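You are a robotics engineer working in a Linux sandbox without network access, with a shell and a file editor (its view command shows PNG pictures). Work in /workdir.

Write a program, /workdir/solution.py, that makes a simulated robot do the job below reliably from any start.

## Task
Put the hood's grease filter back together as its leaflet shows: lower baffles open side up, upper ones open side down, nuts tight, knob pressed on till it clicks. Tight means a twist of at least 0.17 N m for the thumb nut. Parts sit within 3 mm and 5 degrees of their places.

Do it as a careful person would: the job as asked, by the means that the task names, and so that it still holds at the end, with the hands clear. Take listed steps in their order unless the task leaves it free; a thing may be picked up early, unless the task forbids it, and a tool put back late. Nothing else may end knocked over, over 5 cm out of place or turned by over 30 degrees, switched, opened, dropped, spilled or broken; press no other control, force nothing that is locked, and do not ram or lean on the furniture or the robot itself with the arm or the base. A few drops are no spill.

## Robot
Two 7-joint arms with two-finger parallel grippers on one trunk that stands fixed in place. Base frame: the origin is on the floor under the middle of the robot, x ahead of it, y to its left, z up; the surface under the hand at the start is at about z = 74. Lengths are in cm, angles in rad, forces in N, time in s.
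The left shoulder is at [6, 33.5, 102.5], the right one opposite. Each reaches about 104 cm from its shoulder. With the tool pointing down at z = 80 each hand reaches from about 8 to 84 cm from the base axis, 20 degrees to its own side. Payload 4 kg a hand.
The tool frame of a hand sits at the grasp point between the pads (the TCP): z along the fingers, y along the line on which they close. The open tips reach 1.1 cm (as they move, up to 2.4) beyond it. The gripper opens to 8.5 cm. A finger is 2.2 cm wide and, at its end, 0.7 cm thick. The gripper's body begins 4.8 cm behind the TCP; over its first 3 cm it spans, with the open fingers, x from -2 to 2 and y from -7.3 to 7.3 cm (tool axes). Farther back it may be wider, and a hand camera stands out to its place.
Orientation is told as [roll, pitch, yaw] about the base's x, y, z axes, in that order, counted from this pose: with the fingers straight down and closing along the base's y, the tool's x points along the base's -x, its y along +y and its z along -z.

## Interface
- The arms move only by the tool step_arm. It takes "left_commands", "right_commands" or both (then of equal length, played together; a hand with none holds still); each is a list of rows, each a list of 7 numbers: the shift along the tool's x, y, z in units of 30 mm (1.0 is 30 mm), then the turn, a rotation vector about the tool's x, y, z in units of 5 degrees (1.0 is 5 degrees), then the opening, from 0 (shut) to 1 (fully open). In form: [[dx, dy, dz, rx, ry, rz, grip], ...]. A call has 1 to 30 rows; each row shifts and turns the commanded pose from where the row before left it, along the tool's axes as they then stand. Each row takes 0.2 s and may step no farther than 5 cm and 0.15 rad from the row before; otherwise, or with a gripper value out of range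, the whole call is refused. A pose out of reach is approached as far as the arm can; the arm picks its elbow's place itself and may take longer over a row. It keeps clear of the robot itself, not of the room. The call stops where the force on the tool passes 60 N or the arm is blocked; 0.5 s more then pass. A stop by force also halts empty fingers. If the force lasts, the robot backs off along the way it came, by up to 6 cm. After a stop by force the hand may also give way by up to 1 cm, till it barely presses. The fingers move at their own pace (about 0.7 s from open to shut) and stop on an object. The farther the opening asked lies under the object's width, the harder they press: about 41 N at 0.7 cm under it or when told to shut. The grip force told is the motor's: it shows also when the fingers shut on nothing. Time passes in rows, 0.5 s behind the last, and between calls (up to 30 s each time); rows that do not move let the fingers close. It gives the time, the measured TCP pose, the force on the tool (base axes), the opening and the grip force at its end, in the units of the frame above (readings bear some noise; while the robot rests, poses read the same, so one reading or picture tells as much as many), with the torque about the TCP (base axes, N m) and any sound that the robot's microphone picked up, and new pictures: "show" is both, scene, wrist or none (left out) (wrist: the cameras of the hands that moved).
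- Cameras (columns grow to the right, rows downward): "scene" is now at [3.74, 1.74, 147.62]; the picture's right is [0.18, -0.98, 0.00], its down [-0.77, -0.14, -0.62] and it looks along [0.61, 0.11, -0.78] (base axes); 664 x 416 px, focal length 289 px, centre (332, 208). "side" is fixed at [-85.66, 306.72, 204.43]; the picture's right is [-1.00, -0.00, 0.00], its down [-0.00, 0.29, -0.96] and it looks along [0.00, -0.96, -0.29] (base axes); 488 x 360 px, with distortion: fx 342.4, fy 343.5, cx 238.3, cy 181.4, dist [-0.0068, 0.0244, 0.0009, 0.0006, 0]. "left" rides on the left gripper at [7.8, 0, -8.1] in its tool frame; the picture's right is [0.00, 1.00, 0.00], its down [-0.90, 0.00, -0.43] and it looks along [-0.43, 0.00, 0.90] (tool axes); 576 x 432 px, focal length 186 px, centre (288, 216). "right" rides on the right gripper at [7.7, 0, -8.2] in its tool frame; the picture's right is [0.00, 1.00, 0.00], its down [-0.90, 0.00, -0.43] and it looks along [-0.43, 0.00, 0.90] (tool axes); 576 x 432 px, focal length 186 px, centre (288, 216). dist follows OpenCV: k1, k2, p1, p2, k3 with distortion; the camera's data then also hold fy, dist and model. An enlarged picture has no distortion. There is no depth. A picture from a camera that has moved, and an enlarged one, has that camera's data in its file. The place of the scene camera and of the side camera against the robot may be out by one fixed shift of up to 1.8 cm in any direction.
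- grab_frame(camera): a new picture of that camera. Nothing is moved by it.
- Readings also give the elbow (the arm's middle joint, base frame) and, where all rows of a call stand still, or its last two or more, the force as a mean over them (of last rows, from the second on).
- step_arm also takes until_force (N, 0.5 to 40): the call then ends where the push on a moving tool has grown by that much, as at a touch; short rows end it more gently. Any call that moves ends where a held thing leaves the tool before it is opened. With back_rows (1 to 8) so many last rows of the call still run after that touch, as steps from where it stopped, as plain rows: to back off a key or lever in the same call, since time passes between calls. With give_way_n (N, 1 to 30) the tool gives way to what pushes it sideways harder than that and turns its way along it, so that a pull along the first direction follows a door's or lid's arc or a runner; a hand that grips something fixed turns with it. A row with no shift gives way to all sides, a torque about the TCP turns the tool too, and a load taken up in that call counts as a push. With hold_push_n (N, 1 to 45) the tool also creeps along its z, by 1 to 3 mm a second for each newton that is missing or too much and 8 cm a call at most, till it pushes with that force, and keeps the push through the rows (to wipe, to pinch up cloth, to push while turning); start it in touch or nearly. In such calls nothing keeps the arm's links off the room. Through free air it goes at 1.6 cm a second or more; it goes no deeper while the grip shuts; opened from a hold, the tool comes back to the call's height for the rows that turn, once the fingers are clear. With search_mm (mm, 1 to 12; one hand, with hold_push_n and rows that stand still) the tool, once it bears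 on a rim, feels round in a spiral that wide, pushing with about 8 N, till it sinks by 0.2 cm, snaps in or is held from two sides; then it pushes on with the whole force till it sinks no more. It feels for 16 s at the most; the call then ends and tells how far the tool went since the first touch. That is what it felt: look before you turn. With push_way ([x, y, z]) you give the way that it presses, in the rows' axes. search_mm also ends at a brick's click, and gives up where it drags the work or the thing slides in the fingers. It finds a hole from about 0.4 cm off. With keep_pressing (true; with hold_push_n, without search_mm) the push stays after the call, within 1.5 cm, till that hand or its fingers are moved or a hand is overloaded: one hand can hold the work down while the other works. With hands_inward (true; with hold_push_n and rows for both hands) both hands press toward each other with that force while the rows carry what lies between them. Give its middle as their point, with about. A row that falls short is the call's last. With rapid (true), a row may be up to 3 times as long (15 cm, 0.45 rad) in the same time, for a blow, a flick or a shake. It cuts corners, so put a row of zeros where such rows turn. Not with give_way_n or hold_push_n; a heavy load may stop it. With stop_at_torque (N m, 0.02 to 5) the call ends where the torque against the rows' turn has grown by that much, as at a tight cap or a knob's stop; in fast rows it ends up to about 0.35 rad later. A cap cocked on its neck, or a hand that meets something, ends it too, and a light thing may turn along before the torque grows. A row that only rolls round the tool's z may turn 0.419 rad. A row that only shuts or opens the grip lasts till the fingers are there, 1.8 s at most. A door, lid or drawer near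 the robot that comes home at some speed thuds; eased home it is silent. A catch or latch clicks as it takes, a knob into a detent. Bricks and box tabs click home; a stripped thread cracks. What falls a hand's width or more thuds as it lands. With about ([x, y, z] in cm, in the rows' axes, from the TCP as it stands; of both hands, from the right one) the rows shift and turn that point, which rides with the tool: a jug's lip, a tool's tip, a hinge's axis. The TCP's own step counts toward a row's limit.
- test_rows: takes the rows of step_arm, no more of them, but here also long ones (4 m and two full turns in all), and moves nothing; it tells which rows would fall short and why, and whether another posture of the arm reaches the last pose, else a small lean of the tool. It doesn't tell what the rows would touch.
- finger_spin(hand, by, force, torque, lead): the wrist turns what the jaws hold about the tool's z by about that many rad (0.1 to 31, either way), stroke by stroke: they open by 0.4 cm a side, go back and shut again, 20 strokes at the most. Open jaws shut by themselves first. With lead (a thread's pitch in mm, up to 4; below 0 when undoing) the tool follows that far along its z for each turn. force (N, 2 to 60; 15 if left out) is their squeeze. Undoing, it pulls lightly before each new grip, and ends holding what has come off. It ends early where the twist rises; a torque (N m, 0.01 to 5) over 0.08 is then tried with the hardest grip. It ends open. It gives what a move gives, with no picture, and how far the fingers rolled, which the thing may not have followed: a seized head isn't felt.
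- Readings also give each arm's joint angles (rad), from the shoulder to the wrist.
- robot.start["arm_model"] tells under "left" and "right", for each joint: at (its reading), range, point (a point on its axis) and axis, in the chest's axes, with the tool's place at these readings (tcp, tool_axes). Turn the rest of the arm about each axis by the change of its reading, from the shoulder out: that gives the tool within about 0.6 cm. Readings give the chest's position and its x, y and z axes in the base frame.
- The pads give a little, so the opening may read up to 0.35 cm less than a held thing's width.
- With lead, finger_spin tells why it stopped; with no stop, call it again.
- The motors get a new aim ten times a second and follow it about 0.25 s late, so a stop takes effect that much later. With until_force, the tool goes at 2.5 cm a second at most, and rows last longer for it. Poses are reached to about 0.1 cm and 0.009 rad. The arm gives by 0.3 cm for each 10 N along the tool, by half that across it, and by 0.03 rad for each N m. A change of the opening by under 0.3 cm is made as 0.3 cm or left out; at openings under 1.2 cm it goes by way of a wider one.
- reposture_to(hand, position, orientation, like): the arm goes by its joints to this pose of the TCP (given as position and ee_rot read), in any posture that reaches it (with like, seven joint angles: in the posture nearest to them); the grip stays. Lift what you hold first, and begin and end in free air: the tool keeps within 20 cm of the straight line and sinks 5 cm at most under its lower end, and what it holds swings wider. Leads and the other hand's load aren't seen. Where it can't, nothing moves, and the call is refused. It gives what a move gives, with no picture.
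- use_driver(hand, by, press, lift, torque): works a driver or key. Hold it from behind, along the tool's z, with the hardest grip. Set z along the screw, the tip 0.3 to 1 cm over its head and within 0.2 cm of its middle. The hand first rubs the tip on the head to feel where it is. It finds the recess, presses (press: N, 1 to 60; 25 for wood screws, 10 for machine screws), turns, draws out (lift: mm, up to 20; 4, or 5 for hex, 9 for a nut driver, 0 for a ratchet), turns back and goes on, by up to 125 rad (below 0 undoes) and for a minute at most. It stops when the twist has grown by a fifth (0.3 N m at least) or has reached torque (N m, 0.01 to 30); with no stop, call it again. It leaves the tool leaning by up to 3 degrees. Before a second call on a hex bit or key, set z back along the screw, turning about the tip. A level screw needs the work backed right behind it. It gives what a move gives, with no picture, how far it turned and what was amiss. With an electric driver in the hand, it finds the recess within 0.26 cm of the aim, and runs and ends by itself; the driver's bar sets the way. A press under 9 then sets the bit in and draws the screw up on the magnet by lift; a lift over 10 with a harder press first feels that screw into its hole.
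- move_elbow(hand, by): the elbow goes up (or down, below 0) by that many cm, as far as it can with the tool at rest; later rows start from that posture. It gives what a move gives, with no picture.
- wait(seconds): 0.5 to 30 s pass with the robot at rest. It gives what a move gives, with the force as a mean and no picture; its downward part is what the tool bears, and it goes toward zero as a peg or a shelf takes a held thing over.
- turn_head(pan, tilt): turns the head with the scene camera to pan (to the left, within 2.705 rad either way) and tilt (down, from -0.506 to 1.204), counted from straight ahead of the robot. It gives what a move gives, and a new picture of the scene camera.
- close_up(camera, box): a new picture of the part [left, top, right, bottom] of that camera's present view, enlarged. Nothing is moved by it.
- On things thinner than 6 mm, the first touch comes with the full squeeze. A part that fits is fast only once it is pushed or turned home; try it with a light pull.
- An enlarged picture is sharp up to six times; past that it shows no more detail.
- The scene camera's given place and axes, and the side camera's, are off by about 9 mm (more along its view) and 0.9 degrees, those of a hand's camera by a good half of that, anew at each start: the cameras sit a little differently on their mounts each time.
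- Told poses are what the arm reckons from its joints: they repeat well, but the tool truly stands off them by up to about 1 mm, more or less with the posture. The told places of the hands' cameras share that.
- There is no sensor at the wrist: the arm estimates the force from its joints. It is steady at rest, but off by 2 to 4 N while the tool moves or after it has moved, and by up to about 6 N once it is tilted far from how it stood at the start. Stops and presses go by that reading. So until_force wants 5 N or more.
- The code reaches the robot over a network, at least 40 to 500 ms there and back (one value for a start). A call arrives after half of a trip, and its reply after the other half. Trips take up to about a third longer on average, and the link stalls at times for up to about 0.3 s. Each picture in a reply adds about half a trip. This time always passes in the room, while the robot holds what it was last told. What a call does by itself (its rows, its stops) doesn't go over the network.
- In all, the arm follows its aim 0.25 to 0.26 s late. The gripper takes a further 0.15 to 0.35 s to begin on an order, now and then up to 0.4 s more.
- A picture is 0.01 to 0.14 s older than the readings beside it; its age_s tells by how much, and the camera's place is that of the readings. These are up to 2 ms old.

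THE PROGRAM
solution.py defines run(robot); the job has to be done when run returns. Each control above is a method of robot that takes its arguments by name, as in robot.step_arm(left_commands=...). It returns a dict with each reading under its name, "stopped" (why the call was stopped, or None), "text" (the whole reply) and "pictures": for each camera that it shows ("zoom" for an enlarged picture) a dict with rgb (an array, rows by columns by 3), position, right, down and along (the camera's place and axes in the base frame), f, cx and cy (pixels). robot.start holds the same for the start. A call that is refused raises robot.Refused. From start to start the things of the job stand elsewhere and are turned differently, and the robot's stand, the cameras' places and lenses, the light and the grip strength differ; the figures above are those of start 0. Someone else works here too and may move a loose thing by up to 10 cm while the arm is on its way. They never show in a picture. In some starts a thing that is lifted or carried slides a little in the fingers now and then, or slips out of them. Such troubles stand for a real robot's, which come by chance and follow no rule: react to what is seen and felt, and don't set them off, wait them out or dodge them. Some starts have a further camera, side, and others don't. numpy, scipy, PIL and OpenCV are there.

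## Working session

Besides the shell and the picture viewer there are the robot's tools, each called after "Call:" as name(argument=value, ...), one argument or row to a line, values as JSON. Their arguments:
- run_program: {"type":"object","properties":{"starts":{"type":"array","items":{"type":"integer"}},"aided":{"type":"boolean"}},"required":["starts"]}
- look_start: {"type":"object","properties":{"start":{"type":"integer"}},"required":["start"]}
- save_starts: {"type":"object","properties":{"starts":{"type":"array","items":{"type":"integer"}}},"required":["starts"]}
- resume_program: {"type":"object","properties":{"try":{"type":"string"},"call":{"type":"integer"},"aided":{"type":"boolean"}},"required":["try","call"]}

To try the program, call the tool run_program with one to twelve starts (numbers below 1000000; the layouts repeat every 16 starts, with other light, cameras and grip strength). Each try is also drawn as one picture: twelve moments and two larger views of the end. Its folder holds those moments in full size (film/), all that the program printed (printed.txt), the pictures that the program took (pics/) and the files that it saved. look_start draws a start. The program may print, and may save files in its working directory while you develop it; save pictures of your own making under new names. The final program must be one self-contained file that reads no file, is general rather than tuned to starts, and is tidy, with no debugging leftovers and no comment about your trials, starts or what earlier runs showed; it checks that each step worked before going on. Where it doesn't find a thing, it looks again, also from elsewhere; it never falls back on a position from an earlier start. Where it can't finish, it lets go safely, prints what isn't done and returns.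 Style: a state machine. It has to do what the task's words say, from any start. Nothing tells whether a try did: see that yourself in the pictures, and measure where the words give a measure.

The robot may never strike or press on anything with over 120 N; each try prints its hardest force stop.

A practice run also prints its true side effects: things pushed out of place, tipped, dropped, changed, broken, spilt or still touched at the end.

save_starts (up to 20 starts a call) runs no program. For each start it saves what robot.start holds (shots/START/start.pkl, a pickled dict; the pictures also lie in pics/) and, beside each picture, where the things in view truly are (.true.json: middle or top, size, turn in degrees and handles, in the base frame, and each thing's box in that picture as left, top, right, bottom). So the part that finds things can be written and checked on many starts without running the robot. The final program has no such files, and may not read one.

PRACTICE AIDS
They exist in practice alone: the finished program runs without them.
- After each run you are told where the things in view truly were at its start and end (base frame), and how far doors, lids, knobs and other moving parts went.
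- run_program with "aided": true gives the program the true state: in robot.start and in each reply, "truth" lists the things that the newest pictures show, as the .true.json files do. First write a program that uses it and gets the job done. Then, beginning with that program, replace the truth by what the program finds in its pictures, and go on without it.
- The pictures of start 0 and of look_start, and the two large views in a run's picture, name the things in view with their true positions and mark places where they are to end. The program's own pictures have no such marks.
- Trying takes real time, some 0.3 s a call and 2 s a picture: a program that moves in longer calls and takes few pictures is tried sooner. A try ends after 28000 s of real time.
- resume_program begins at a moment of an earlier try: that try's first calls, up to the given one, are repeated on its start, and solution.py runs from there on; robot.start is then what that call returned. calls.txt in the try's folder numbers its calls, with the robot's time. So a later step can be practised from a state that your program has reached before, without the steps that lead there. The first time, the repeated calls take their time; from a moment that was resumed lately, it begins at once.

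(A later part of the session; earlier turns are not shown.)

```bash
cd /workdir; ls -la src dev; wc -l src/*.py; cat src/a_*.py src/b_*.py
```

```text
dev:
total 192
drwxr-xr-x 2 agent agent  4096 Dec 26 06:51 .
drwxr-xr-x 9 agent agent  4096 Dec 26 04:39 ..
-rw-r--r-- 1 agent agent  1997 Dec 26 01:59 base0.py
-rw-r--r-- 1 agent agent  2336 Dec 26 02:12 base1.py
-rw-r--r-- 1 agent agent   396 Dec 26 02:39 build.py
-rw-r--r-- 1 agent agent  5374 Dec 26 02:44 cal010.pkl
-rw-r--r-- 1 agent agent 19038 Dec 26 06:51 ed1.py
-rw-r--r-- 1 agent agent  1157 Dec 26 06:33 falls.py
-rw-r--r-- 1 agent agent  3265 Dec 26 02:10 geo.py
-rw-r--r-- 1 agent agent  2136 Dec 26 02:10 geo_cams.pkl
-rw-r--r-- 1 agent agent  4233 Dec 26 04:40 hooks.py
-rw-r--r-- 1 agent agent  1706 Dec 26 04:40 inject.py
-rw-r--r-- 1 agent agent  2025 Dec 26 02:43 lib.py
-rw-r--r-- 1 agent agent  2907 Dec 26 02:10 meas.py
-rw-r--r-- 1 agent agent   561 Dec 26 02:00 mont.py
-rw-r--r-- 1 agent agent   524 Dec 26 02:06 mounts.py
-rw-r--r-- 1 agent agent   995 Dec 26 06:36 notes.py
-rw-r--r-- 1 agent agent  1044 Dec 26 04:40 seeded.py
-rw-r--r-- 1 agent agent   602 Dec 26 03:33 show.py
-rw-r--r-- 1 agent agent  1277 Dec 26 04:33 stats.py
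-rw-r--r-- 1 agent agent   384 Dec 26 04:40 sub.py
-rw-r--r-- 1 agent agent   848 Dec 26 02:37 t1.py
-rw-r--r-- 1 agent agent   643 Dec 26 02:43 t2.py
-rw-r--r-- 1 agent agent   936 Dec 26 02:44 t3.py
-rw-r--r-- 1 agent agent  1646 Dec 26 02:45 t4.py
-rw-r--r-- 1 agent agent  1503 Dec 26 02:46 t5.py
-rw-r--r-- 1 agent agent  2746 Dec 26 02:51 t6.py
-rw-r--r-- 1 agent agent  2690 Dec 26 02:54 t7.py
-rw-r--r-- 1 agent agent  1283 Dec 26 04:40 t8.py
-rw-r--r-- 1 agent agent   724 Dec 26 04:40 t9.py
-rwxr-xr-x 1 agent agent   389 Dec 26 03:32 tr.sh
-rw-r--r-- 1 agent agent   262 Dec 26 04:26 truth.py
-rw-r--r-- 1 agent agent  2165 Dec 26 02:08 vis0.py
-rw-r--r-- 1 agent agent  1309 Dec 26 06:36 w1.py
-rw-r--r-- 1 agent agent  5667 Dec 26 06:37 w2.py
-rw-r--r-- 1 agent agent   755 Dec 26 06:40 w3.py
-rw-r--r-- 1 agent agent  4885 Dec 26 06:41 w4.py
-rw-r--r-- 1 agent agent  2742 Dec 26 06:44 w5.py
-rw-r--r-- 1 agent agent  1728 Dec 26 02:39 x1.py
-rw-r--r-- 1 agent agent   152 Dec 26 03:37 x2.py

src:
total 104
drwxr-xr-x 2 agent agent  4096 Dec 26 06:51 .
drwxr-xr-x 9 agent agent  4096 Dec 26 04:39 ..
-rw-r--r-- 1 agent agent  7721 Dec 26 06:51 a_geometry.py
-rw-r--r-- 1 agent agent  4264 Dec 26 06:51 b_parts.py
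-rw-r--r-- 1 agent agent  9908 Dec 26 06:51 c_vision.py
-rw-r--r-- 1 agent agent 11241 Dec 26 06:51 d_survey.py
-rw-r--r-- 1 agent agent  7867 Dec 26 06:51 d_whunt.py
-rw-r--r-- 1 agent agent 10251 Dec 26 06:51 e_arm.py
-rw-r--r-- 1 agent agent  4912 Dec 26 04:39 f_grips.py
-rw-r--r-- 1 agent agent 27732 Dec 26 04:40 g_job.py
  191 src/a_geometry.py
   83 src/b_parts.py
  172 src/c_vision.py
  208 src/d_survey.py
  122 src/d_whunt.py
  211 src/e_arm.py
  109 src/f_grips.py
  552 src/g_job.py
 1648 total
"""Puts the hood's grease filter back together as its leaflet shows.

The parts are found with the hand cameras, by fitting edge models to the pictures. The far studs
lie beyond the reach of an upright hand, so the loose frame is drawn nearer for the work and pushed
back afterwards. Lengths are in cm, angles in rad, forces in N; poses are 4 x 4 matrices.
"""
import itertools
from dataclasses import dataclass
from functools import cached_property, lru_cache

import cv2
import numpy as np
from numpy.linalg import inv, norm
from scipy.spatial import ConvexHull
from scipy.spatial.transform import Rotation

SIDES = (-1, 1)
UP = np.array([0.0, 0.0, 1.0])


class Trouble(Exception):
    """A step did not go as expected; the state machine looks again and goes on from there."""


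# ------------------------------------------------------------------ poses

def turn(vector):
    return Rotation.from_rotvec(vector).as_matrix()


def turn_vector(axes):
    return Rotation.from_matrix(axes[:3, :3]).as_rotvec()


def pose(position=(0, 0, 0), axes=np.eye(3)):
    matrix = np.eye(4)
    matrix[:3, :3], matrix[:3, 3] = axes, position
    return matrix


def level(position, yaw=0.0):
    return pose(position, turn(yaw * UP))


def nudge(step):
    """The pose made of a shift (first three numbers) and a rotation vector (last three), or many at once."""
    matrix = np.tile(np.eye(4), (*step.shape[:-1], 1, 1))
    matrix[..., :3, :3], matrix[..., :3, 3] = turn(step[..., 3:]), step[..., :3]
    return matrix


def placed(matrix, points):
    return np.asarray(points) @ matrix[:3, :3].T + matrix[:3, 3]


def unit(vectors):
    return vectors / (norm(vectors, axis=-1, keepdims=True) + 1e-12)


def raised(matrix, height):
    return pose(height * UP) @ matrix


def yaw_of(matrix):
    return np.arctan2(matrix[1, 0], matrix[0, 0])


def tilt_of(matrix):
    return np.arccos(np.clip(matrix[2, 2], -1, 1))


def wrapped(angle, period=2 * np.pi):
    return (angle + period / 2) % period - period / 2


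# ------------------------------------------------------------------ shapes

class Shape:
    """A union of boxes (x0, x1, y0, y1, z0, z1) and upright rods (x, y, radius, z0, z1).

    Holes (x, y, radius, z) only add their rims to the edges that a camera can see.
    """

    def __init__(self, boxes=(), rods=(), holes=()):
        self.boxes = np.sort(np.reshape(boxes, (-1, 3, 2)), axis=2)
        self.rods, self.holes = np.reshape(rods, (-1, 5)), holes
        rims = [self._ring(x, y, radius, z) for x, y, radius, *ends in rods for z in ends]
        edges = np.concatenate([*self._box_edges(), *rims])
        points, _, first, second = edges.transpose(1, 0, 2)
        filled = sum(self.contains(points + 0.01 * (a * first + b * second)).astype(int)
                     for a in SIDES for b in SIDES)
        edges = np.concatenate([edges[filled % 2 == 1], *(self._ring(*hole) for hole in holes)])
        self.points, self.tangents = edges[:, 0], edges[:, 1]
        self.radius = norm(self.points, axis=1).max()
        self.half_length, self.half_width, self.height = self.points.max(axis=0)
        self.round = not len(self.boxes)

    def _box_edges(self):
        axes = np.eye(3)
        for box, (i, j, k) in itertools.product(self.boxes, ((0, 1, 2), (1, 2, 0), (2, 0, 1))):
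            length = box[i, 1] - box[i, 0]
            count = int(np.clip(length / 0.25, 1, 28))
            for a, b in itertools.product(box[j], box[k]):
                along = box[i, 0] + length * (np.arange(count) + 0.5) / count
                points = np.outer(along, axes[i]) + a * axes[j] + b * axes[k]
                yield np.stack(np.broadcast_arrays(points, axes[i], axes[j], axes[k]), axis=1)

    @staticmethod
    def _ring(x, y, radius, z):
        angles = np.linspace(0, 2 * np.pi, int(6 + 36 * radius), endpoint=False)
        outward = np.stack([np.cos(angles), np.sin(angles), 0 * angles], axis=1)
        parts = [x, y, z] + radius * outward, np.cross(UP, outward), outward, UP
        return np.stack(np.broadcast_arrays(*parts), axis=1)

    def upside_down(self):
        top = self.height
        return Shape([(*x, *y, *(top - z)) for x, y, z in self.boxes],
                     [(*circle, top - high, top - low) for *circle, low, high in self.rods],
                     [(*circle, top - z) for *circle, z in self.holes])

    def edges(self, eye):
        """Points and tangents of the edges, with the rods' outlines as they show from the eye."""
        points, tangents = [self.points], [self.tangents]
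        for x, y, radius, low, high in self.rods:
            bearing = np.arctan2(eye[1] - y, eye[0] - x)
            half = np.arccos(radius / max(np.hypot(eye[0] - x, eye[1] - y), radius))
            heights = np.arange(low + 0.1, high - 0.05, 0.15)
            for angle in (bearing - half, bearing + half):
                foot = [x + radius * np.cos(angle), y + radius * np.sin(angle), 0]
                points.append(foot + np.outer(heights, UP))
                tangents.append(np.tile(UP, (len(heights), 1)))
        return np.concatenate(points), np.concatenate(tangents)

    def distance(self, points):
        """Signed distance of each point from the shape."""
        points = np.asarray(points)[:, None]
        beyond_boxes = np.maximum(self.boxes[..., 0] - points, points - self.boxes[..., 1])
        radial = norm(points[..., :2] - self.rods[:, :2], axis=2) - self.rods[:, 2]
        axial = np.maximum(self.rods[:, 3] - points[..., 2], points[..., 2] - self.rods[:, 4])
        beyond = np.concatenate([beyond_boxes, np.stack([radial, axial, np.minimum(axial, 0)], 2)], 1)
        outside = norm(np.maximum(beyond, 0), axis=2)
        return np.where(outside > 0, outside, beyond.max(axis=2)).min(axis=1)

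    def contains(self, points):
        return self.distance(points) <= 0

    def hides(self, points, eye, skin=0.02):
        """Which of the points the shape hides from the eye."""
        points = points[:, None]
        way = eye - points + 1e-9
        ends = (self.boxes[..., 0] + skin - points) / way, (self.boxes[..., 1] - skin - points) / way
        enter, leave = np.minimum(*ends).max(axis=2), np.maximum(*ends).min(axis=2)
        offset, flat = points[..., :2] - self.rods[:, :2], way[..., :2]
        speed = (flat ** 2).sum(axis=2)
        middle = -(offset * flat).sum(axis=2) / speed
        slack = middle ** 2 - ((offset ** 2).sum(axis=2) - (self.rods[:, 2] - skin) ** 2) / speed
        half = np.sqrt(np.maximum(slack, 0))
        ends = [(z - points[..., 2]) / way[..., 2] for z in (self.rods[:, 3] + skin, self.rods[:, 4] - skin)]
        enter = np.hstack([enter, np.maximum(middle - half, np.minimum(*ends))])
        leave = np.hstack([leave, np.minimum(middle + half, np.maximum(*ends))])
        return ((enter < leave) & (leave > 0) & (enter < 1)).any(axis=1)


@dataclass(eq=False)
class Thing:
    shape: Shape
    pose: np.ndarray

    @property
    def position(self):
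        return self.pose[:3, 3]

    @property
    def middle(self):
        return placed(self.pose, self.shape.height / 2 * UP)

    def points(self):
        return placed(self.pose, self.shape.points)

    def distance(self, points):
        return self.shape.distance(placed(inv(self.pose), points))

    def gap(self, other):
        return min(self.distance(other.points()).min(), other.distance(self.points()).min())

    def stray(self, place):
        """How far the thing's ends are from where they would be in that place, either way round."""
        ends = self.shape.points * ([0, 0, 1] if self.shape.round else 1)
        return min(norm(placed(self.pose, ends) - placed(place, ends * [way, way, 1]), axis=1).max() for way in SIDES)


# ------------------------------------------------------------------ the filter's parts

# Every part has its origin under its middle as it lies in the filter, and its length along x.
# The frame's x runs along the baffles, away from the robot.
TABLE_Z, BOARD_Z = 74.0, 75.2
RIM_Z, LEDGE_Z, POST_Z, STUD_Z = 2.23, 0.45, 2.03, 4.02
PIN_X, PITCH, WALL_X = 7.2, 4.2, 9.925
STUD_X, STUD_Y = 8.81, 11.6
LOWER_ROWS = PITCH * np.array([-2, 2, -1, 0, 1])
UPPER_ROWS = PITCH * np.array([1.5, 0.5, -0.5, -1.5])

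FRAME = Shape(
    boxes=[(-10.08, 10.08, 10.45 * s, 12.75 * s, 0, RIM_Z) for s in SIDES]
    + [(9.77 * s, 10.08 * s, -10.45, 10.45, 0, RIM_Z) for s in SIDES]
    + [(6.2 * s, 9.77 * s, -10.45, 10.45, 0, LEDGE_Z) for s in SIDES]
    + [(6.4 * s, 8.0 * s, y - 0.5, y + 0.5, LEDGE_Z, POST_Z) for s in SIDES for y in UPPER_ROWS],
    rods=[(PIN_X * s, y, 0.23, LEDGE_Z, 1.1) for s in SIDES for y in LOWER_ROWS]
    + [(PIN_X * s, y, 0.23, POST_Z, 2.65) for s in SIDES for y in UPPER_ROWS]
    + [(STUD_X * s, STUD_Y * t, 0.29, RIM_Z, STUD_Z - 0.13) for s in SIDES for t in SIDES])
KNOB_PIN = Shape(rods=[(0, 0, 0.4, 0, 0.8), (0, 0, 0.24, 0.8, 1.05)])
LOWER = Shape(boxes=[(-9.5, 9.5, 1.335 * s, 1.5 * s, 0, 1.17) for s in SIDES] + [(-9.5, 9.5, -1.335, 1.335, 0, 0.15)],
              holes=[(PIN_X * s, 0, 0.31, z) for s in SIDES for z in (0, 0.15)])
BAR = Shape(boxes=[(-12.8, 12.8, -0.89, 0.89, 0, 0.87)], holes=[(STUD_Y * s, 0, 0.37, 0.87) for s in SIDES])
NUT = Shape(rods=[(0, 0, 0.705, 0, 0.5), (0, 0, 1.233, 0.5, 1.4)], holes=[(0, 0, 0.32, z) for z in (0, 1.4)])
KNOB = Shape(rods=[(0, 0, 0.8, 0, 1.5), (0, 0, 1.15, 1.5, 2.41)], holes=[(0, 0, 0.42, 0)])
UPPER, UPTURNED_NUT, UPTURNED_KNOB = (shape.upside_down() for shape in (LOWER, NUT, KNOB))
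# The ways in which each part can lie flat: on its hollow side, or with that side up.
KINDS = (UPPER, LOWER), (BAR,), (NUT, UPTURNED_NUT), (KNOB, UPTURNED_KNOB)
NAMES = {LOWER: "lower baffle", UPPER: "upper baffle", BAR: "clamp bar", NUT: "thumb nut", KNOB: "knob",
         UPTURNED_NUT: "upturned thumb nut", UPTURNED_KNOB: "upturned knob"}


@dataclass(eq=False)
class Seat:
    """A part's place in the frame. The part meets its pins when it is the entry's height over it."""
    shape: Shape
    place: np.ndarray
    entry: float
    filled: bool = False
    forced: bool = False
    done: bool = False
    efforts: int = 0


def leaflet_seats(knob_side):
    return [*(Seat(LOWER, level((0, y, LEDGE_Z)), 1.6) for y in LOWER_ROWS),
            *(Seat(UPPER, level((0, y, POST_Z - 1.0)), 0.9) for y in UPPER_ROWS),
            *(Seat(BAR, level((STUD_X * s, 0, RIM_Z), np.pi / 2), 1.8) for s in (1, -1)),
            *(Seat(NUT, level((STUD_X * s, STUD_Y * t, RIM_Z + 0.9)), 0.9) for s in (1, -1) for t in SIDES),
            Seat(KNOB, level((0, STUD_Y * knob_side, RIM_Z)), 1.1)]


def frame_with(seats):
    """The frame and the parts in these seats as one shape."""
    boxes = [placed(seat.place, box.T).T for seat in seats for box in seat.shape.boxes]
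    rods = [(*seat.place[:2, 3], radius, *np.add(ends, seat.place[2, 3]))
            for seat in seats for _, _, radius, *ends in seat.shape.rods]
    return Shape([*FRAME.boxes, *boxes], [*FRAME.rods, *rods])


def kinds_of(shape):
    return next(kinds for kinds in KINDS if shape in kinds)


def tip_length(opening):
    """How far the fingertips reach beyond the TCP at this opening."""
    return np.sqrt(5.75 ** 2 - (opening / 2 - 0.55) ** 2) - 3.3


@lru_cache(maxsize=None)
def gripper_shape(opening, with_camera=False):
    inner, tip = opening / 2, tip_length(opening)
    boxes = [(-2, 2, -7.3, 7.3, -8, -4.8), (-4, 4, -4.5, 4.5, -20, -7.8)]
    for s in SIDES:
        boxes += [(-1.1, 1.1, s * inner, s * (inner + 0.7), tip - 3.8, tip),
                  (-0.75, 0.75, s * (inner + 0.7), s * (inner + 0.95), tip - 1.4, tip - 1),
                  (-0.75, 0.75, s * (inner + 0.7), s * (inner + 1.35), tip - 2, tip - 1.4),
                  (-1.1, 1.1, s * (inner + 0.7), s * (inner + 1.9), tip - 4, tip - 2),
                  (-2, 2, s * inner / 2, s * (inner + 3), -4.8, tip - 3.6),
                  (-1.5, 1.5, s * inner, s * (inner + 4.5), -4.8, tip - 5.2)]
    return Shape(boxes + [(4, 11, -4.5, 4.5, -13, -6)] * with_camera)
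```

```bash
cd /workdir; cat src/c_*.py src/d_survey.py
```

```text
# ------------------------------------------------------------------ fitting shapes to pictures

DIRECTIONS = 8
EDGE_CONTRAST = 4.0


class View:
    """A hand camera's picture, with the camera's pose and the gripper that stands in front of it."""

    def __init__(self, picture, mount_error=np.eye(4), gripper=None, tint=None):
        axes = np.stack([picture[name] for name in ("right", "down", "along")], axis=1)
        self.told = pose(picture["position"], Rotation.from_matrix(axes).as_matrix())
        self.camera = self.told @ mount_error
        self.gripper, self.tint = gripper, tint
        self.focal = picture["f"]
        self.centre = np.array([picture["cx"], picture["cy"]]) - 0.5
        self.rgb = np.asarray(picture["rgb"])
        self.size = np.array(self.rgb.shape[1::-1])
        self.image = cv2.GaussianBlur(16 * np.sqrt(self.rgb.astype(np.float32) + 4), (0, 0), 0.7)

    def pixels(self, points):
        """Pixels of points that are given in the camera's axes."""
        return self.centre + self.focal * points[..., :2] / np.maximum(points[..., 2:], 0.1)

    def project(self, points):
        return self.pixels(placed(inv(self.camera), points))

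    def rays(self, pixels):
        return np.insert((pixels - self.centre) / self.focal, 2, 1, axis=-1) @ self.camera[:3, :3].T

    def lookup(self, image, points):
        """The image's values at the pixels of these points."""
        pixels = np.clip(np.rint(self.project(points)), 0, self.size - 1).astype(int)
        return image[pixels[..., 1], pixels[..., 0]]

    def sees(self, points, things=()):
        pixels = self.project(points)
        seen = ((pixels > 3) & (pixels < self.size - 4)).all(axis=1)
        for thing in (self.gripper, *things):
            inward = inv(thing.pose)
            seen[seen] = ~thing.shape.hides(placed(inward, points[seen]), placed(inward, self.camera[:3, 3]))
        return seen

    def visible_edges(self, thing, others):
        points, tangents = thing.shape.edges(placed(inv(thing.pose), self.camera[:3, 3]))
        seen = self.sees(placed(thing.pose, points), [thing, *others])
        return points[seen], tangents[seen]

    def trace(self, to_camera, points, tangents):
        """Pixels of edge points, and the edges' normals there."""
        pixels = self.pixels(placed(to_camera, points))
        along = self.pixels(placed(to_camera, points + 0.01 * tangents)) - pixels
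        return pixels, unit(along[:, ::-1] * [1, -1])

    @cached_property
    def edge_distances(self):
        """For each direction, how far every pixel is from an edge that faces that way."""
        slopes = np.stack([cv2.Sobel(self.image, cv2.CV_32F, *order) for order in ((1, 0), (0, 1))])
        strongest = (slopes ** 2).sum(axis=0).argmax(axis=2)
        dx, dy = np.take_along_axis(slopes, strongest[None, ..., None], axis=3)[..., 0]
        edges = cv2.Canny(dx.astype(np.int16), dy.astype(np.int16), 5 * EDGE_CONTRAST, 10 * EDGE_CONTRAST,
                          L2gradient=True) > 0
        facing = np.arctan2(dy, dx) * DIRECTIONS / np.pi
        masks = (edges & (abs(wrapped(facing - k, DIRECTIONS)) < 1) for k in range(DIRECTIONS))
        return np.minimum([cv2.distanceTransform(np.uint8(~mask), cv2.DIST_L2, 3) for mask in masks], 1000)

    def misses(self, poses, points, tangents):
        """For each of the poses, how many pixels each edge point is from a like edge of the picture."""
        to_camera = np.float32(inv(self.camera) @ poses).transpose(0, 2, 1)
        spots = np.float32(points) @ to_camera[:, :3, :3] + to_camera[:, 3:, :3]
        ways = np.float32(tangents) @ to_camera[:, :3, :3]
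        ways = ways[..., :2] * spots[..., 2:] - spots[..., :2] * ways[..., 2:]
        facing = np.rint(np.arctan2(-ways[..., 0], ways[..., 1]) * (DIRECTIONS / np.pi)).astype(int) % DIRECTIONS
        pixels = np.clip(np.rint(self.pixels(spots)), 0, self.size - 1).astype(int)
        return self.edge_distances[facing, pixels[..., 1], pixels[..., 0]]

    def nearest_edges(self, pixels, normals, width):
        """Offset and contrast of the likeliest edge along each normal, within about this many pixels."""
        offsets = np.arange(-np.ceil(2.5 * width) - 1, np.ceil(2.5 * width) + 1.1, 0.5)
        across = pixels[:, None] + normals[:, None] * offsets[:, None]
        along = normals[:, None, ::-1] * [1, -1]
        profile = np.mean([cv2.remap(self.image, np.float32(across + k * along), None, cv2.INTER_LINEAR,
                                     borderMode=cv2.BORDER_REPLICATE) for k in range(-2, 3)], axis=0)
        slope = norm(profile[:, 2:] - profile[:, :-2], axis=2)
        before, here, after = slope[:, :-2], slope[:, 1:-1], slope[:, 2:]
        contrast = np.where((here >= before) & (here > after), here, 0)
        peak = offsets[2:-2] + 0.25 * (before - after) / np.minimum(before - 2 * here + after, -1e-6)
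        best = (np.sqrt(contrast) * np.exp(-0.5 * (offsets[2:-2] / width) ** 2)).argmax(axis=1)
        rows = np.arange(len(best))
        return np.clip(peak[rows, best], offsets[0], offsets[-1]), contrast[rows, best]

    def scale(self, thing):
        """Pixels for a cm at the thing."""
        return self.focal / max(placed(inv(self.camera), thing.position)[2], 5.0)


def search(thing, views, spread, others):
    """The pose within about twice the spread (shift and turn in its own axes) that suits the edges best."""
    random = np.random.default_rng(0)
    edges = [(view, *view.visible_edges(thing, others)) for view in views]
    edges = [(view, *random.permutation(np.stack(seen, axis=1))[:250 // len(views)].transpose(1, 0, 2))
             for view, *seen in edges if len(seen[0]) >= 10]
    if not edges:
        return thing.pose
    reach = views[0].scale(thing) * max(spread[:3].max(), spread[3:].max() * thing.shape.radius)
    steps = random.uniform(-2, 2, (4000, 6)) * np.where(np.arange(4000) % 4, 1, 0.3)[:, None]
    for fineness in (0.2, 0.1, 0.05, 0.025, 0.012):
        poses = thing.pose @ nudge(steps * spread)
        misses = np.hstack([view.misses(poses, *seen) for view, *seen in edges]) / max(fineness * reach, 1.2)
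        scores = (1 / (1 + misses ** 2)).mean(axis=1) - 0.003 * (steps ** 2)[:, spread > 0].sum(axis=1)
        best = steps[np.argsort(-scores)[:40]]
        steps = np.concatenate([best, np.repeat(best, 25, axis=0) + random.normal(0, fineness, (1000, 6))])
    return thing.pose @ nudge(best[0] * spread)


def refine(thing, views, others, to_camera, start, spread, widths):
    """Robust least squares: the numbers for which the edges, put by to_camera(numbers, view), lie on the
    pictures' edges. The numbers are expected within the spread of zero. Also gives the share of edges found."""
    edges = [(view, *view.visible_edges(thing, others)) for view in views]
    edges = [entry for entry in edges if len(entry[1]) >= 10]
    numbers, found = np.array(start, float), 0.0
    for width in widths if edges else ():
        slopes, misses, weights, hits = [], [], [], []
        for view, points, tangents in edges:
            grain = max(1.0, 0.04 * view.scale(thing))
            pixels, normals = view.trace(to_camera(numbers, view), points, tangents)
            offsets, contrast = view.nearest_edges(pixels, normals, width * grain)
            moved = [view.pixels(placed(to_camera(numbers + 1e-3 * step, view), points))
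                     for step in np.diag(spread)]
            slopes.append(1e3 * ((moved - pixels) * normals).sum(axis=2).T / grain)
            misses.append(offsets / grain)
            weights.append(np.clip(contrast / (2 * EDGE_CONTRAST), 0, 1) ** 2)
            hits.append((abs(offsets) < 1.2 * grain) & (contrast > EDGE_CONTRAST))
        slopes, misses, weights = map(np.concatenate, (slopes, misses, weights))
        step, astray = np.zeros(len(spread)), numbers / np.maximum(spread, 1e-9)
        for _ in range(4):
            weighted = slopes.T * weights / (1 + ((misses - slopes @ step) / (0.4 * width)) ** 2)
            step = np.linalg.solve(weighted @ slopes + np.eye(len(step)), weighted @ misses - astray)
        numbers, found = numbers + step * spread, np.concatenate(hits).mean()
    return numbers, found


def fit(thing, views, spread, others):
    """The thing as the pictures show it, near where it is expected, and the share of its edges found."""
    spread = np.array(spread, float)
    others = [other for other in others if other is not thing]
    rough = Thing(thing.shape, search(thing, views, spread, others))
    offset = inv(thing.pose) @ rough.pose
    step, found = refine(rough, views, others, lambda numbers, view: inv(view.camera) @ thing.pose @ nudge(numbers),
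                         np.r_[offset[:3, 3], turn_vector(offset)], spread, (2, 1.5, 1.2, 1, 1))
    return Thing(thing.shape, thing.pose @ nudge(step)), found


def calibrate(frame, views, others):
    """The error of the camera's mount and the frame's pose, from views of the frame at several headings."""
    spread = np.r_[[0.5] * 3, [0.01] * 3, 1, 1, 0.05, 0.002, 0.002, 0.03, ([0.03] * 3 + [0.001] * 3) * len(views)]
    start = np.zeros(len(spread))
    for k, view in enumerate(views):
        seen, _ = fit(frame, [view], (0.6, 0.6, 0.4, 0.01, 0.01, 0.015), others)
        view.camera = frame.pose @ inv(seen.pose) @ view.camera
        offset = inv(view.told) @ view.camera
        start[12 + 6 * k:18 + 6 * k] = np.r_[offset[:3, 3], turn_vector(offset)]

    def to_camera(numbers, view):
        posture = numbers[12 + 6 * views.index(view):][:6]
        return inv(view.told @ nudge(numbers[:6] + posture)) @ frame.pose @ nudge(numbers[6:12])

    numbers, found = refine(frame, views, others, to_camera, start, spread, (2, 2, 1.5, 1, 1))
    worst_posture = abs(numbers[12:].reshape(-1, 6)[:, :3]).max()
    return nudge(numbers[:6]), frame.pose @ nudge(numbers[6:12]), found > 0.5 and worst_posture < 0.2


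# ------------------------------------------------------------------ finding the loose parts

TINTS = {"wood": (0, 0), "table": (-0.24, 0.06), "steel": (-0.11, 0.19), "brass": (0.1, -0.6)}


def log_colour(rgb):
    """Red and blue against green, and brightness, as logarithms: a colour cast only shifts them."""
    logs = np.log(np.asarray(rgb, np.float32) + 4)
    return np.stack([logs[..., 0] - logs[..., 1], logs[..., 2] - logs[..., 1], logs.mean(axis=-1)], axis=-1)


def wood_tint(frame, view):
    """The board's colour in this camera, as it shows through the empty frame."""
    points = placed(frame.pose, [(x, y, 0) for x in np.arange(-4, 4, 0.4) for y in np.arange(-8, 8, 0.4)])
    return np.median(log_colour(view.lookup(view.rgb, points[view.sees(points, [frame])])), axis=0) * [1, 1, 0]


def materials(rgb, tint, ground):
    """Masks of what the pixels show. The ground is a mask of pixels that are mostly board or table."""
    colour = log_colour(cv2.GaussianBlur(rgb, (0, 0), 0.7)) - tint
    nearest = norm(colour[..., None, :2] - np.array(list(TINTS.values())), axis=3).argmin(axis=2)
    masks = {name: nearest == k for k, name in enumerate(TINTS)}
    masks["black"] = (colour[..., 2] < np.median(colour[ground][:, 2]) - 0.7) & (colour[..., 1] > 0.05)
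    masks["steel"] &= ~masks["black"]
    return masks


def tipped_over(shape, upright, tip):
    """The pose of a part that is turned about its middle by this rotation vector and rests on the same ground."""
    axes = turn(tip) @ upright[:3, :3]
    position = upright[:3, 3] - axes[:, 2] * shape.height / 2
    return pose((*position[:2], upright[2, 3] - (shape.points @ axes[2]).min()), axes)


class Bench:
    """The table and the board on it. The leaflets stand right behind the board."""

    def __init__(self, board_outline, table_outline):
        centre, size, degrees = cv2.minAreaRect(np.float32(board_outline))
        quarters = int(round(degrees / 90))
        self.pose = level((*centre, BOARD_Z), np.radians(degrees - 90 * quarters))
        self.half_size = x, y = np.roll(size, quarters) / 2
        self.board = Thing(Shape([(-x, x, -y, y, TABLE_Z - BOARD_Z, 0)]), self.pose)
        self.surroundings = Thing(Shape([(-80, x + 2, -80, 80, TABLE_Z - BOARD_Z - 5, TABLE_Z - BOARD_Z),
                                         (x + 2, x + 12, -80, 80, -5, 40)]), self.pose)
        outline = np.concatenate([table_outline, self.board.points()[:, :2]])
        in_front = (outline - centre) @ self.pose[:2, 0] < x + 2
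        self.table_edges = ConvexHull(outline[in_front]).equations

    def beyond_table(self, points):
        return (points[..., :2] @ self.table_edges[:, :2].T + self.table_edges[:, 2]).max(axis=-1)

    def beyond_board(self, points):
        return (abs(placed(inv(self.pose), points)[..., :2]) - self.half_size).max(axis=-1)

    def outward(self, point):
        """The way across the board's nearest edge."""
        local = placed(inv(self.pose), point)[:2]
        axis = (abs(local) - self.half_size).argmax()
        return np.sign(local[axis]) * self.pose[:3, axis]

    def rests(self, shape, where):
        """The ways in which a part may lie about there: on the board, on the table, or tipped over the edge."""
        flat = level((*where[:2, 3], BOARD_Z), yaw_of(where))
        beyond, overhang = self.beyond_board(flat[:3, 3]), self.beyond_board(placed(flat, shape.points))
        rests = [flat] * int(beyond < 1) + [raised(flat, TABLE_Z - BOARD_Z)] * int(beyond > -1)
        if overhang.min() < 1.5 and beyond > -1:
            hinge = np.cross(UP, self.outward(flat[:3, 3]))
            rests += [tipped_over(shape, raised(flat, TABLE_Z - BOARD_Z), angle * hinge)
                      for angle in ((1.0, 1.5) if shape.round else (0.15, 0.3, 0.45))]
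        return rests

    def free_spots(self, part, obstacles, room):
        """Level places for the part that are this far from all obstacles, the nearest first."""
        shape, grid = part.shape, np.arange(-30, 30.1, 1.5)
        middles = part.position + [(x, y, 0) for x in grid for y in grid]
        reach = shape.half_length - shape.half_width
        spots = []
        for yaw in {yaw_of(part.pose), np.pi / 2} if reach > 1 else {0}:
            spine = middles[:, None] + np.outer(np.linspace(-reach, reach, int(reach) + 1), turn(yaw * UP)[:, 0])
            beyond = self.beyond_board(spine)
            on_board = beyond.max(axis=1) < -shape.half_width - 1
            free = on_board | (beyond.min(axis=1) > shape.half_width + 2.5)
            free &= self.beyond_table(spine).max(axis=1) < -shape.half_width - 2
            spine[..., 2] = np.where(on_board, BOARD_Z, TABLE_Z)[:, None]
            for thing in obstacles:
                gaps = thing.distance(spine[free].reshape(-1, 3) + UP).reshape(-1, spine.shape[1])
                free[free] = gaps.min(axis=1) > shape.half_width + room
            spots += [level(middle, yaw) for middle in spine[free].mean(axis=1)]
        return sorted(spots, key=lambda spot: norm(spot[:2, 3] - part.position[:2]))


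class Plan:
    """The table from above, put together from views and sorted by material."""

    CELL, CORNER, CELLS = 0.25, np.array([20.0, -68.0]), (544, 288)

    def __init__(self, views, screens=()):
        rows, columns = np.indices(self.CELLS)
        self.ground = self.place(np.stack([columns, rows], axis=-1))
        self.masks, steepest = {}, np.full(self.CELLS, 0.5)
        for view in views:
            coarse = self.ground[::4, ::4]
            seen = cv2.erode(np.uint8(view.sees(coarse.reshape(-1, 3), screens)).reshape(coarse.shape[:2]), None)
            steep = unit(view.camera[:3, 3] - self.ground)[..., 2] * np.kron(seen, np.ones((4, 4)))
            flat = cv2.remap(view.rgb, np.float32(view.project(self.ground)), None, cv2.INTER_LINEAR)
            for name, mask in materials(flat, view.tint, steep > 0.7).items():
                self.masks[name] = np.where(steep > steepest, mask, self.masks.get(name, False))
            steepest = np.maximum(steep, steepest)

    def place(self, cells):
        flat = self.CORNER + self.CELL * np.asarray(cells)
        return np.concatenate([flat, np.full_like(flat[..., :1], BOARD_Z + 0.5)], axis=-1)

    def patch(self, material, joined_over):
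        """Points of the material's largest patch, with gaps of that width bridged."""
        mask = cv2.morphologyEx(np.uint8(self.masks[material]), cv2.MORPH_OPEN, np.ones((5, 5)))
        bridge = np.ones((int(joined_over / self.CELL),) * 2)
        _, labels, stats, _ = cv2.connectedComponentsWithStats(cv2.dilate(mask, bridge))
        if len(stats) < 2:
            raise Trouble(f"the {material} was not found")
        return self.ground[(labels == 1 + stats[1:, cv2.CC_STAT_AREA].argmax()) & (mask > 0)][:, :2]

    def keep(self, cells):
        self.masks = {name: mask & cells for name, mask in self.masks.items()}

    def around(self, where, length, width):
        """The cells outside of a rectangle."""
        local = abs(placed(inv(where), self.ground))
        return (local[..., 0] > length / 2) | (local[..., 1] > width / 2)

    def find(self, mask, shape, least):
        """Scores and poses of the mask's patches that have this shape's size, best first."""
        length, width = 2 * shape.half_length - 0.2, 2 * shape.half_width - 0.1
        reach = np.arange(-length / 2 - 1.5, length / 2 + 1.6, self.CELL)
        x, y = np.meshgrid(reach - reach.mean(), reach - reach.mean())
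        yaws = [0.0] if shape.round else np.radians(np.arange(-88, 92, 4))
        kernels = []
        for yaw in yaws:
            beyond = np.maximum(abs(x * np.cos(yaw) + y * np.sin(yaw)) - length / 2,
                                abs(y * np.cos(yaw) - x * np.sin(yaw)) - width / 2)
            inside, border = beyond <= 0, (beyond > 0.3) & (beyond < 1.0)
            kernels.append(inside / inside.sum() - 0.6 * border / border.sum())
        mask, found = np.float32(mask), []
        while True:
            scores = np.stack([cv2.filter2D(mask, -1, k, borderType=cv2.BORDER_CONSTANT) for k in kernels])
            k, row, column = np.unravel_index(scores.argmax(), scores.shape)
            if scores[k, row, column] < least:
                return found
            found.append((scores[k, row, column], level(self.place((column, row)), yaws[k])))
            mask *= self.around(found[-1][1], length + 1.5, width + 1.2)


def best_fit(guesses, views, others, enough=0.85):
    """Of the guesses (a thing and its spread each), the one that suits the pictures best, and how well."""
    best, best_share = None, -1
    for thing, spread in guesses:
        seen, share = fit(thing, views, spread, others)
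        if share > best_share + 0.02:
            best, best_share = seen, share
        if share > enough:
            break
    return best, best_share


def usual_guesses(shape, where, bench):
    """The part lying about there on the bench, flat or tipped over the board's edge."""
    for rest in bench.rests(shape, where):
        if tilt_of(rest) < 0.1:
            yield Thing(shape, rest), (0.8, 0.8, 0.08, 0, 0, 0) if shape.round else (0.7, 0.5, 0.08, 0.005, 0.005, 0.04)
        elif not shape.round:
            yield Thing(shape, rest), (0.7, 0.5, 0.2, 0.06, 0.02, 0.04)
        elif shape in (NUT, KNOB):
            yield Thing(shape, rest), (0.7, 0.7, 0.6, 0.2, 0.2, 0)


def identify(part, views, bench, others):
    """What a part is and how it lies on the bench that was seen only roughly, and how well that suits the pictures."""
    fits = [best_fit(usual_guesses(shape, part.pose, bench), views, others) for shape in kinds_of(part.shape)]
    # The hollow side of a part shows all the edges of its plain side and more, so it wins a near tie.
    plain, hollow = fits[0], fits[-1]
    return hollow if hollow[1] > plain[1] - 0.06 else plain


def loose_parts(views, bench, assembly):
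    """The parts that lie about the frame, roughly placed."""
    frame = assembly[0]
    plan = Plan(views, assembly)
    open_ground = (bench.beyond_table(plan.ground) < -0.7) & plan.around(frame.pose, 21, 26.5)
    plan.keep(open_ground)
    parts = []
    for material, shape, least in (("steel", LOWER, 0.4), ("black", BAR, 0.5)):
        for _, where in plan.find(plan.masks[material], shape, least):
            view = min(views, key=lambda view: norm(view.camera[:3, 3] - where[:3, 3]))
            parts.append(identify(Thing(shape, where), [view], bench, assembly)[0])
            open_ground &= plan.around(parts[-1].pose, 2 * shape.half_length + 2.5, 2 * shape.half_width + 2.5)
    open_ground &= placed(inv(bench.pose), plan.ground)[..., 0] < bench.half_size[0] - 1.5
    singles = [Plan([view], assembly) for view in views]
    for material, shape, most in (("brass", NUT, 5), ("black", KNOB, 1)):
        spots = [spot for single in singles for spot in single.find(single.masks[material] & open_ground, shape, 0.25)]
        kept = []
        for _, where in sorted(spots, key=lambda spot: -spot[0]):
            if all(norm(where[:2, 3] - other.position[:2]) > 2.3 for other in kept):
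                kept.append(Thing(shape, bench.rests(shape, where)[0]))
        parts += kept[:most]
    return parts
```

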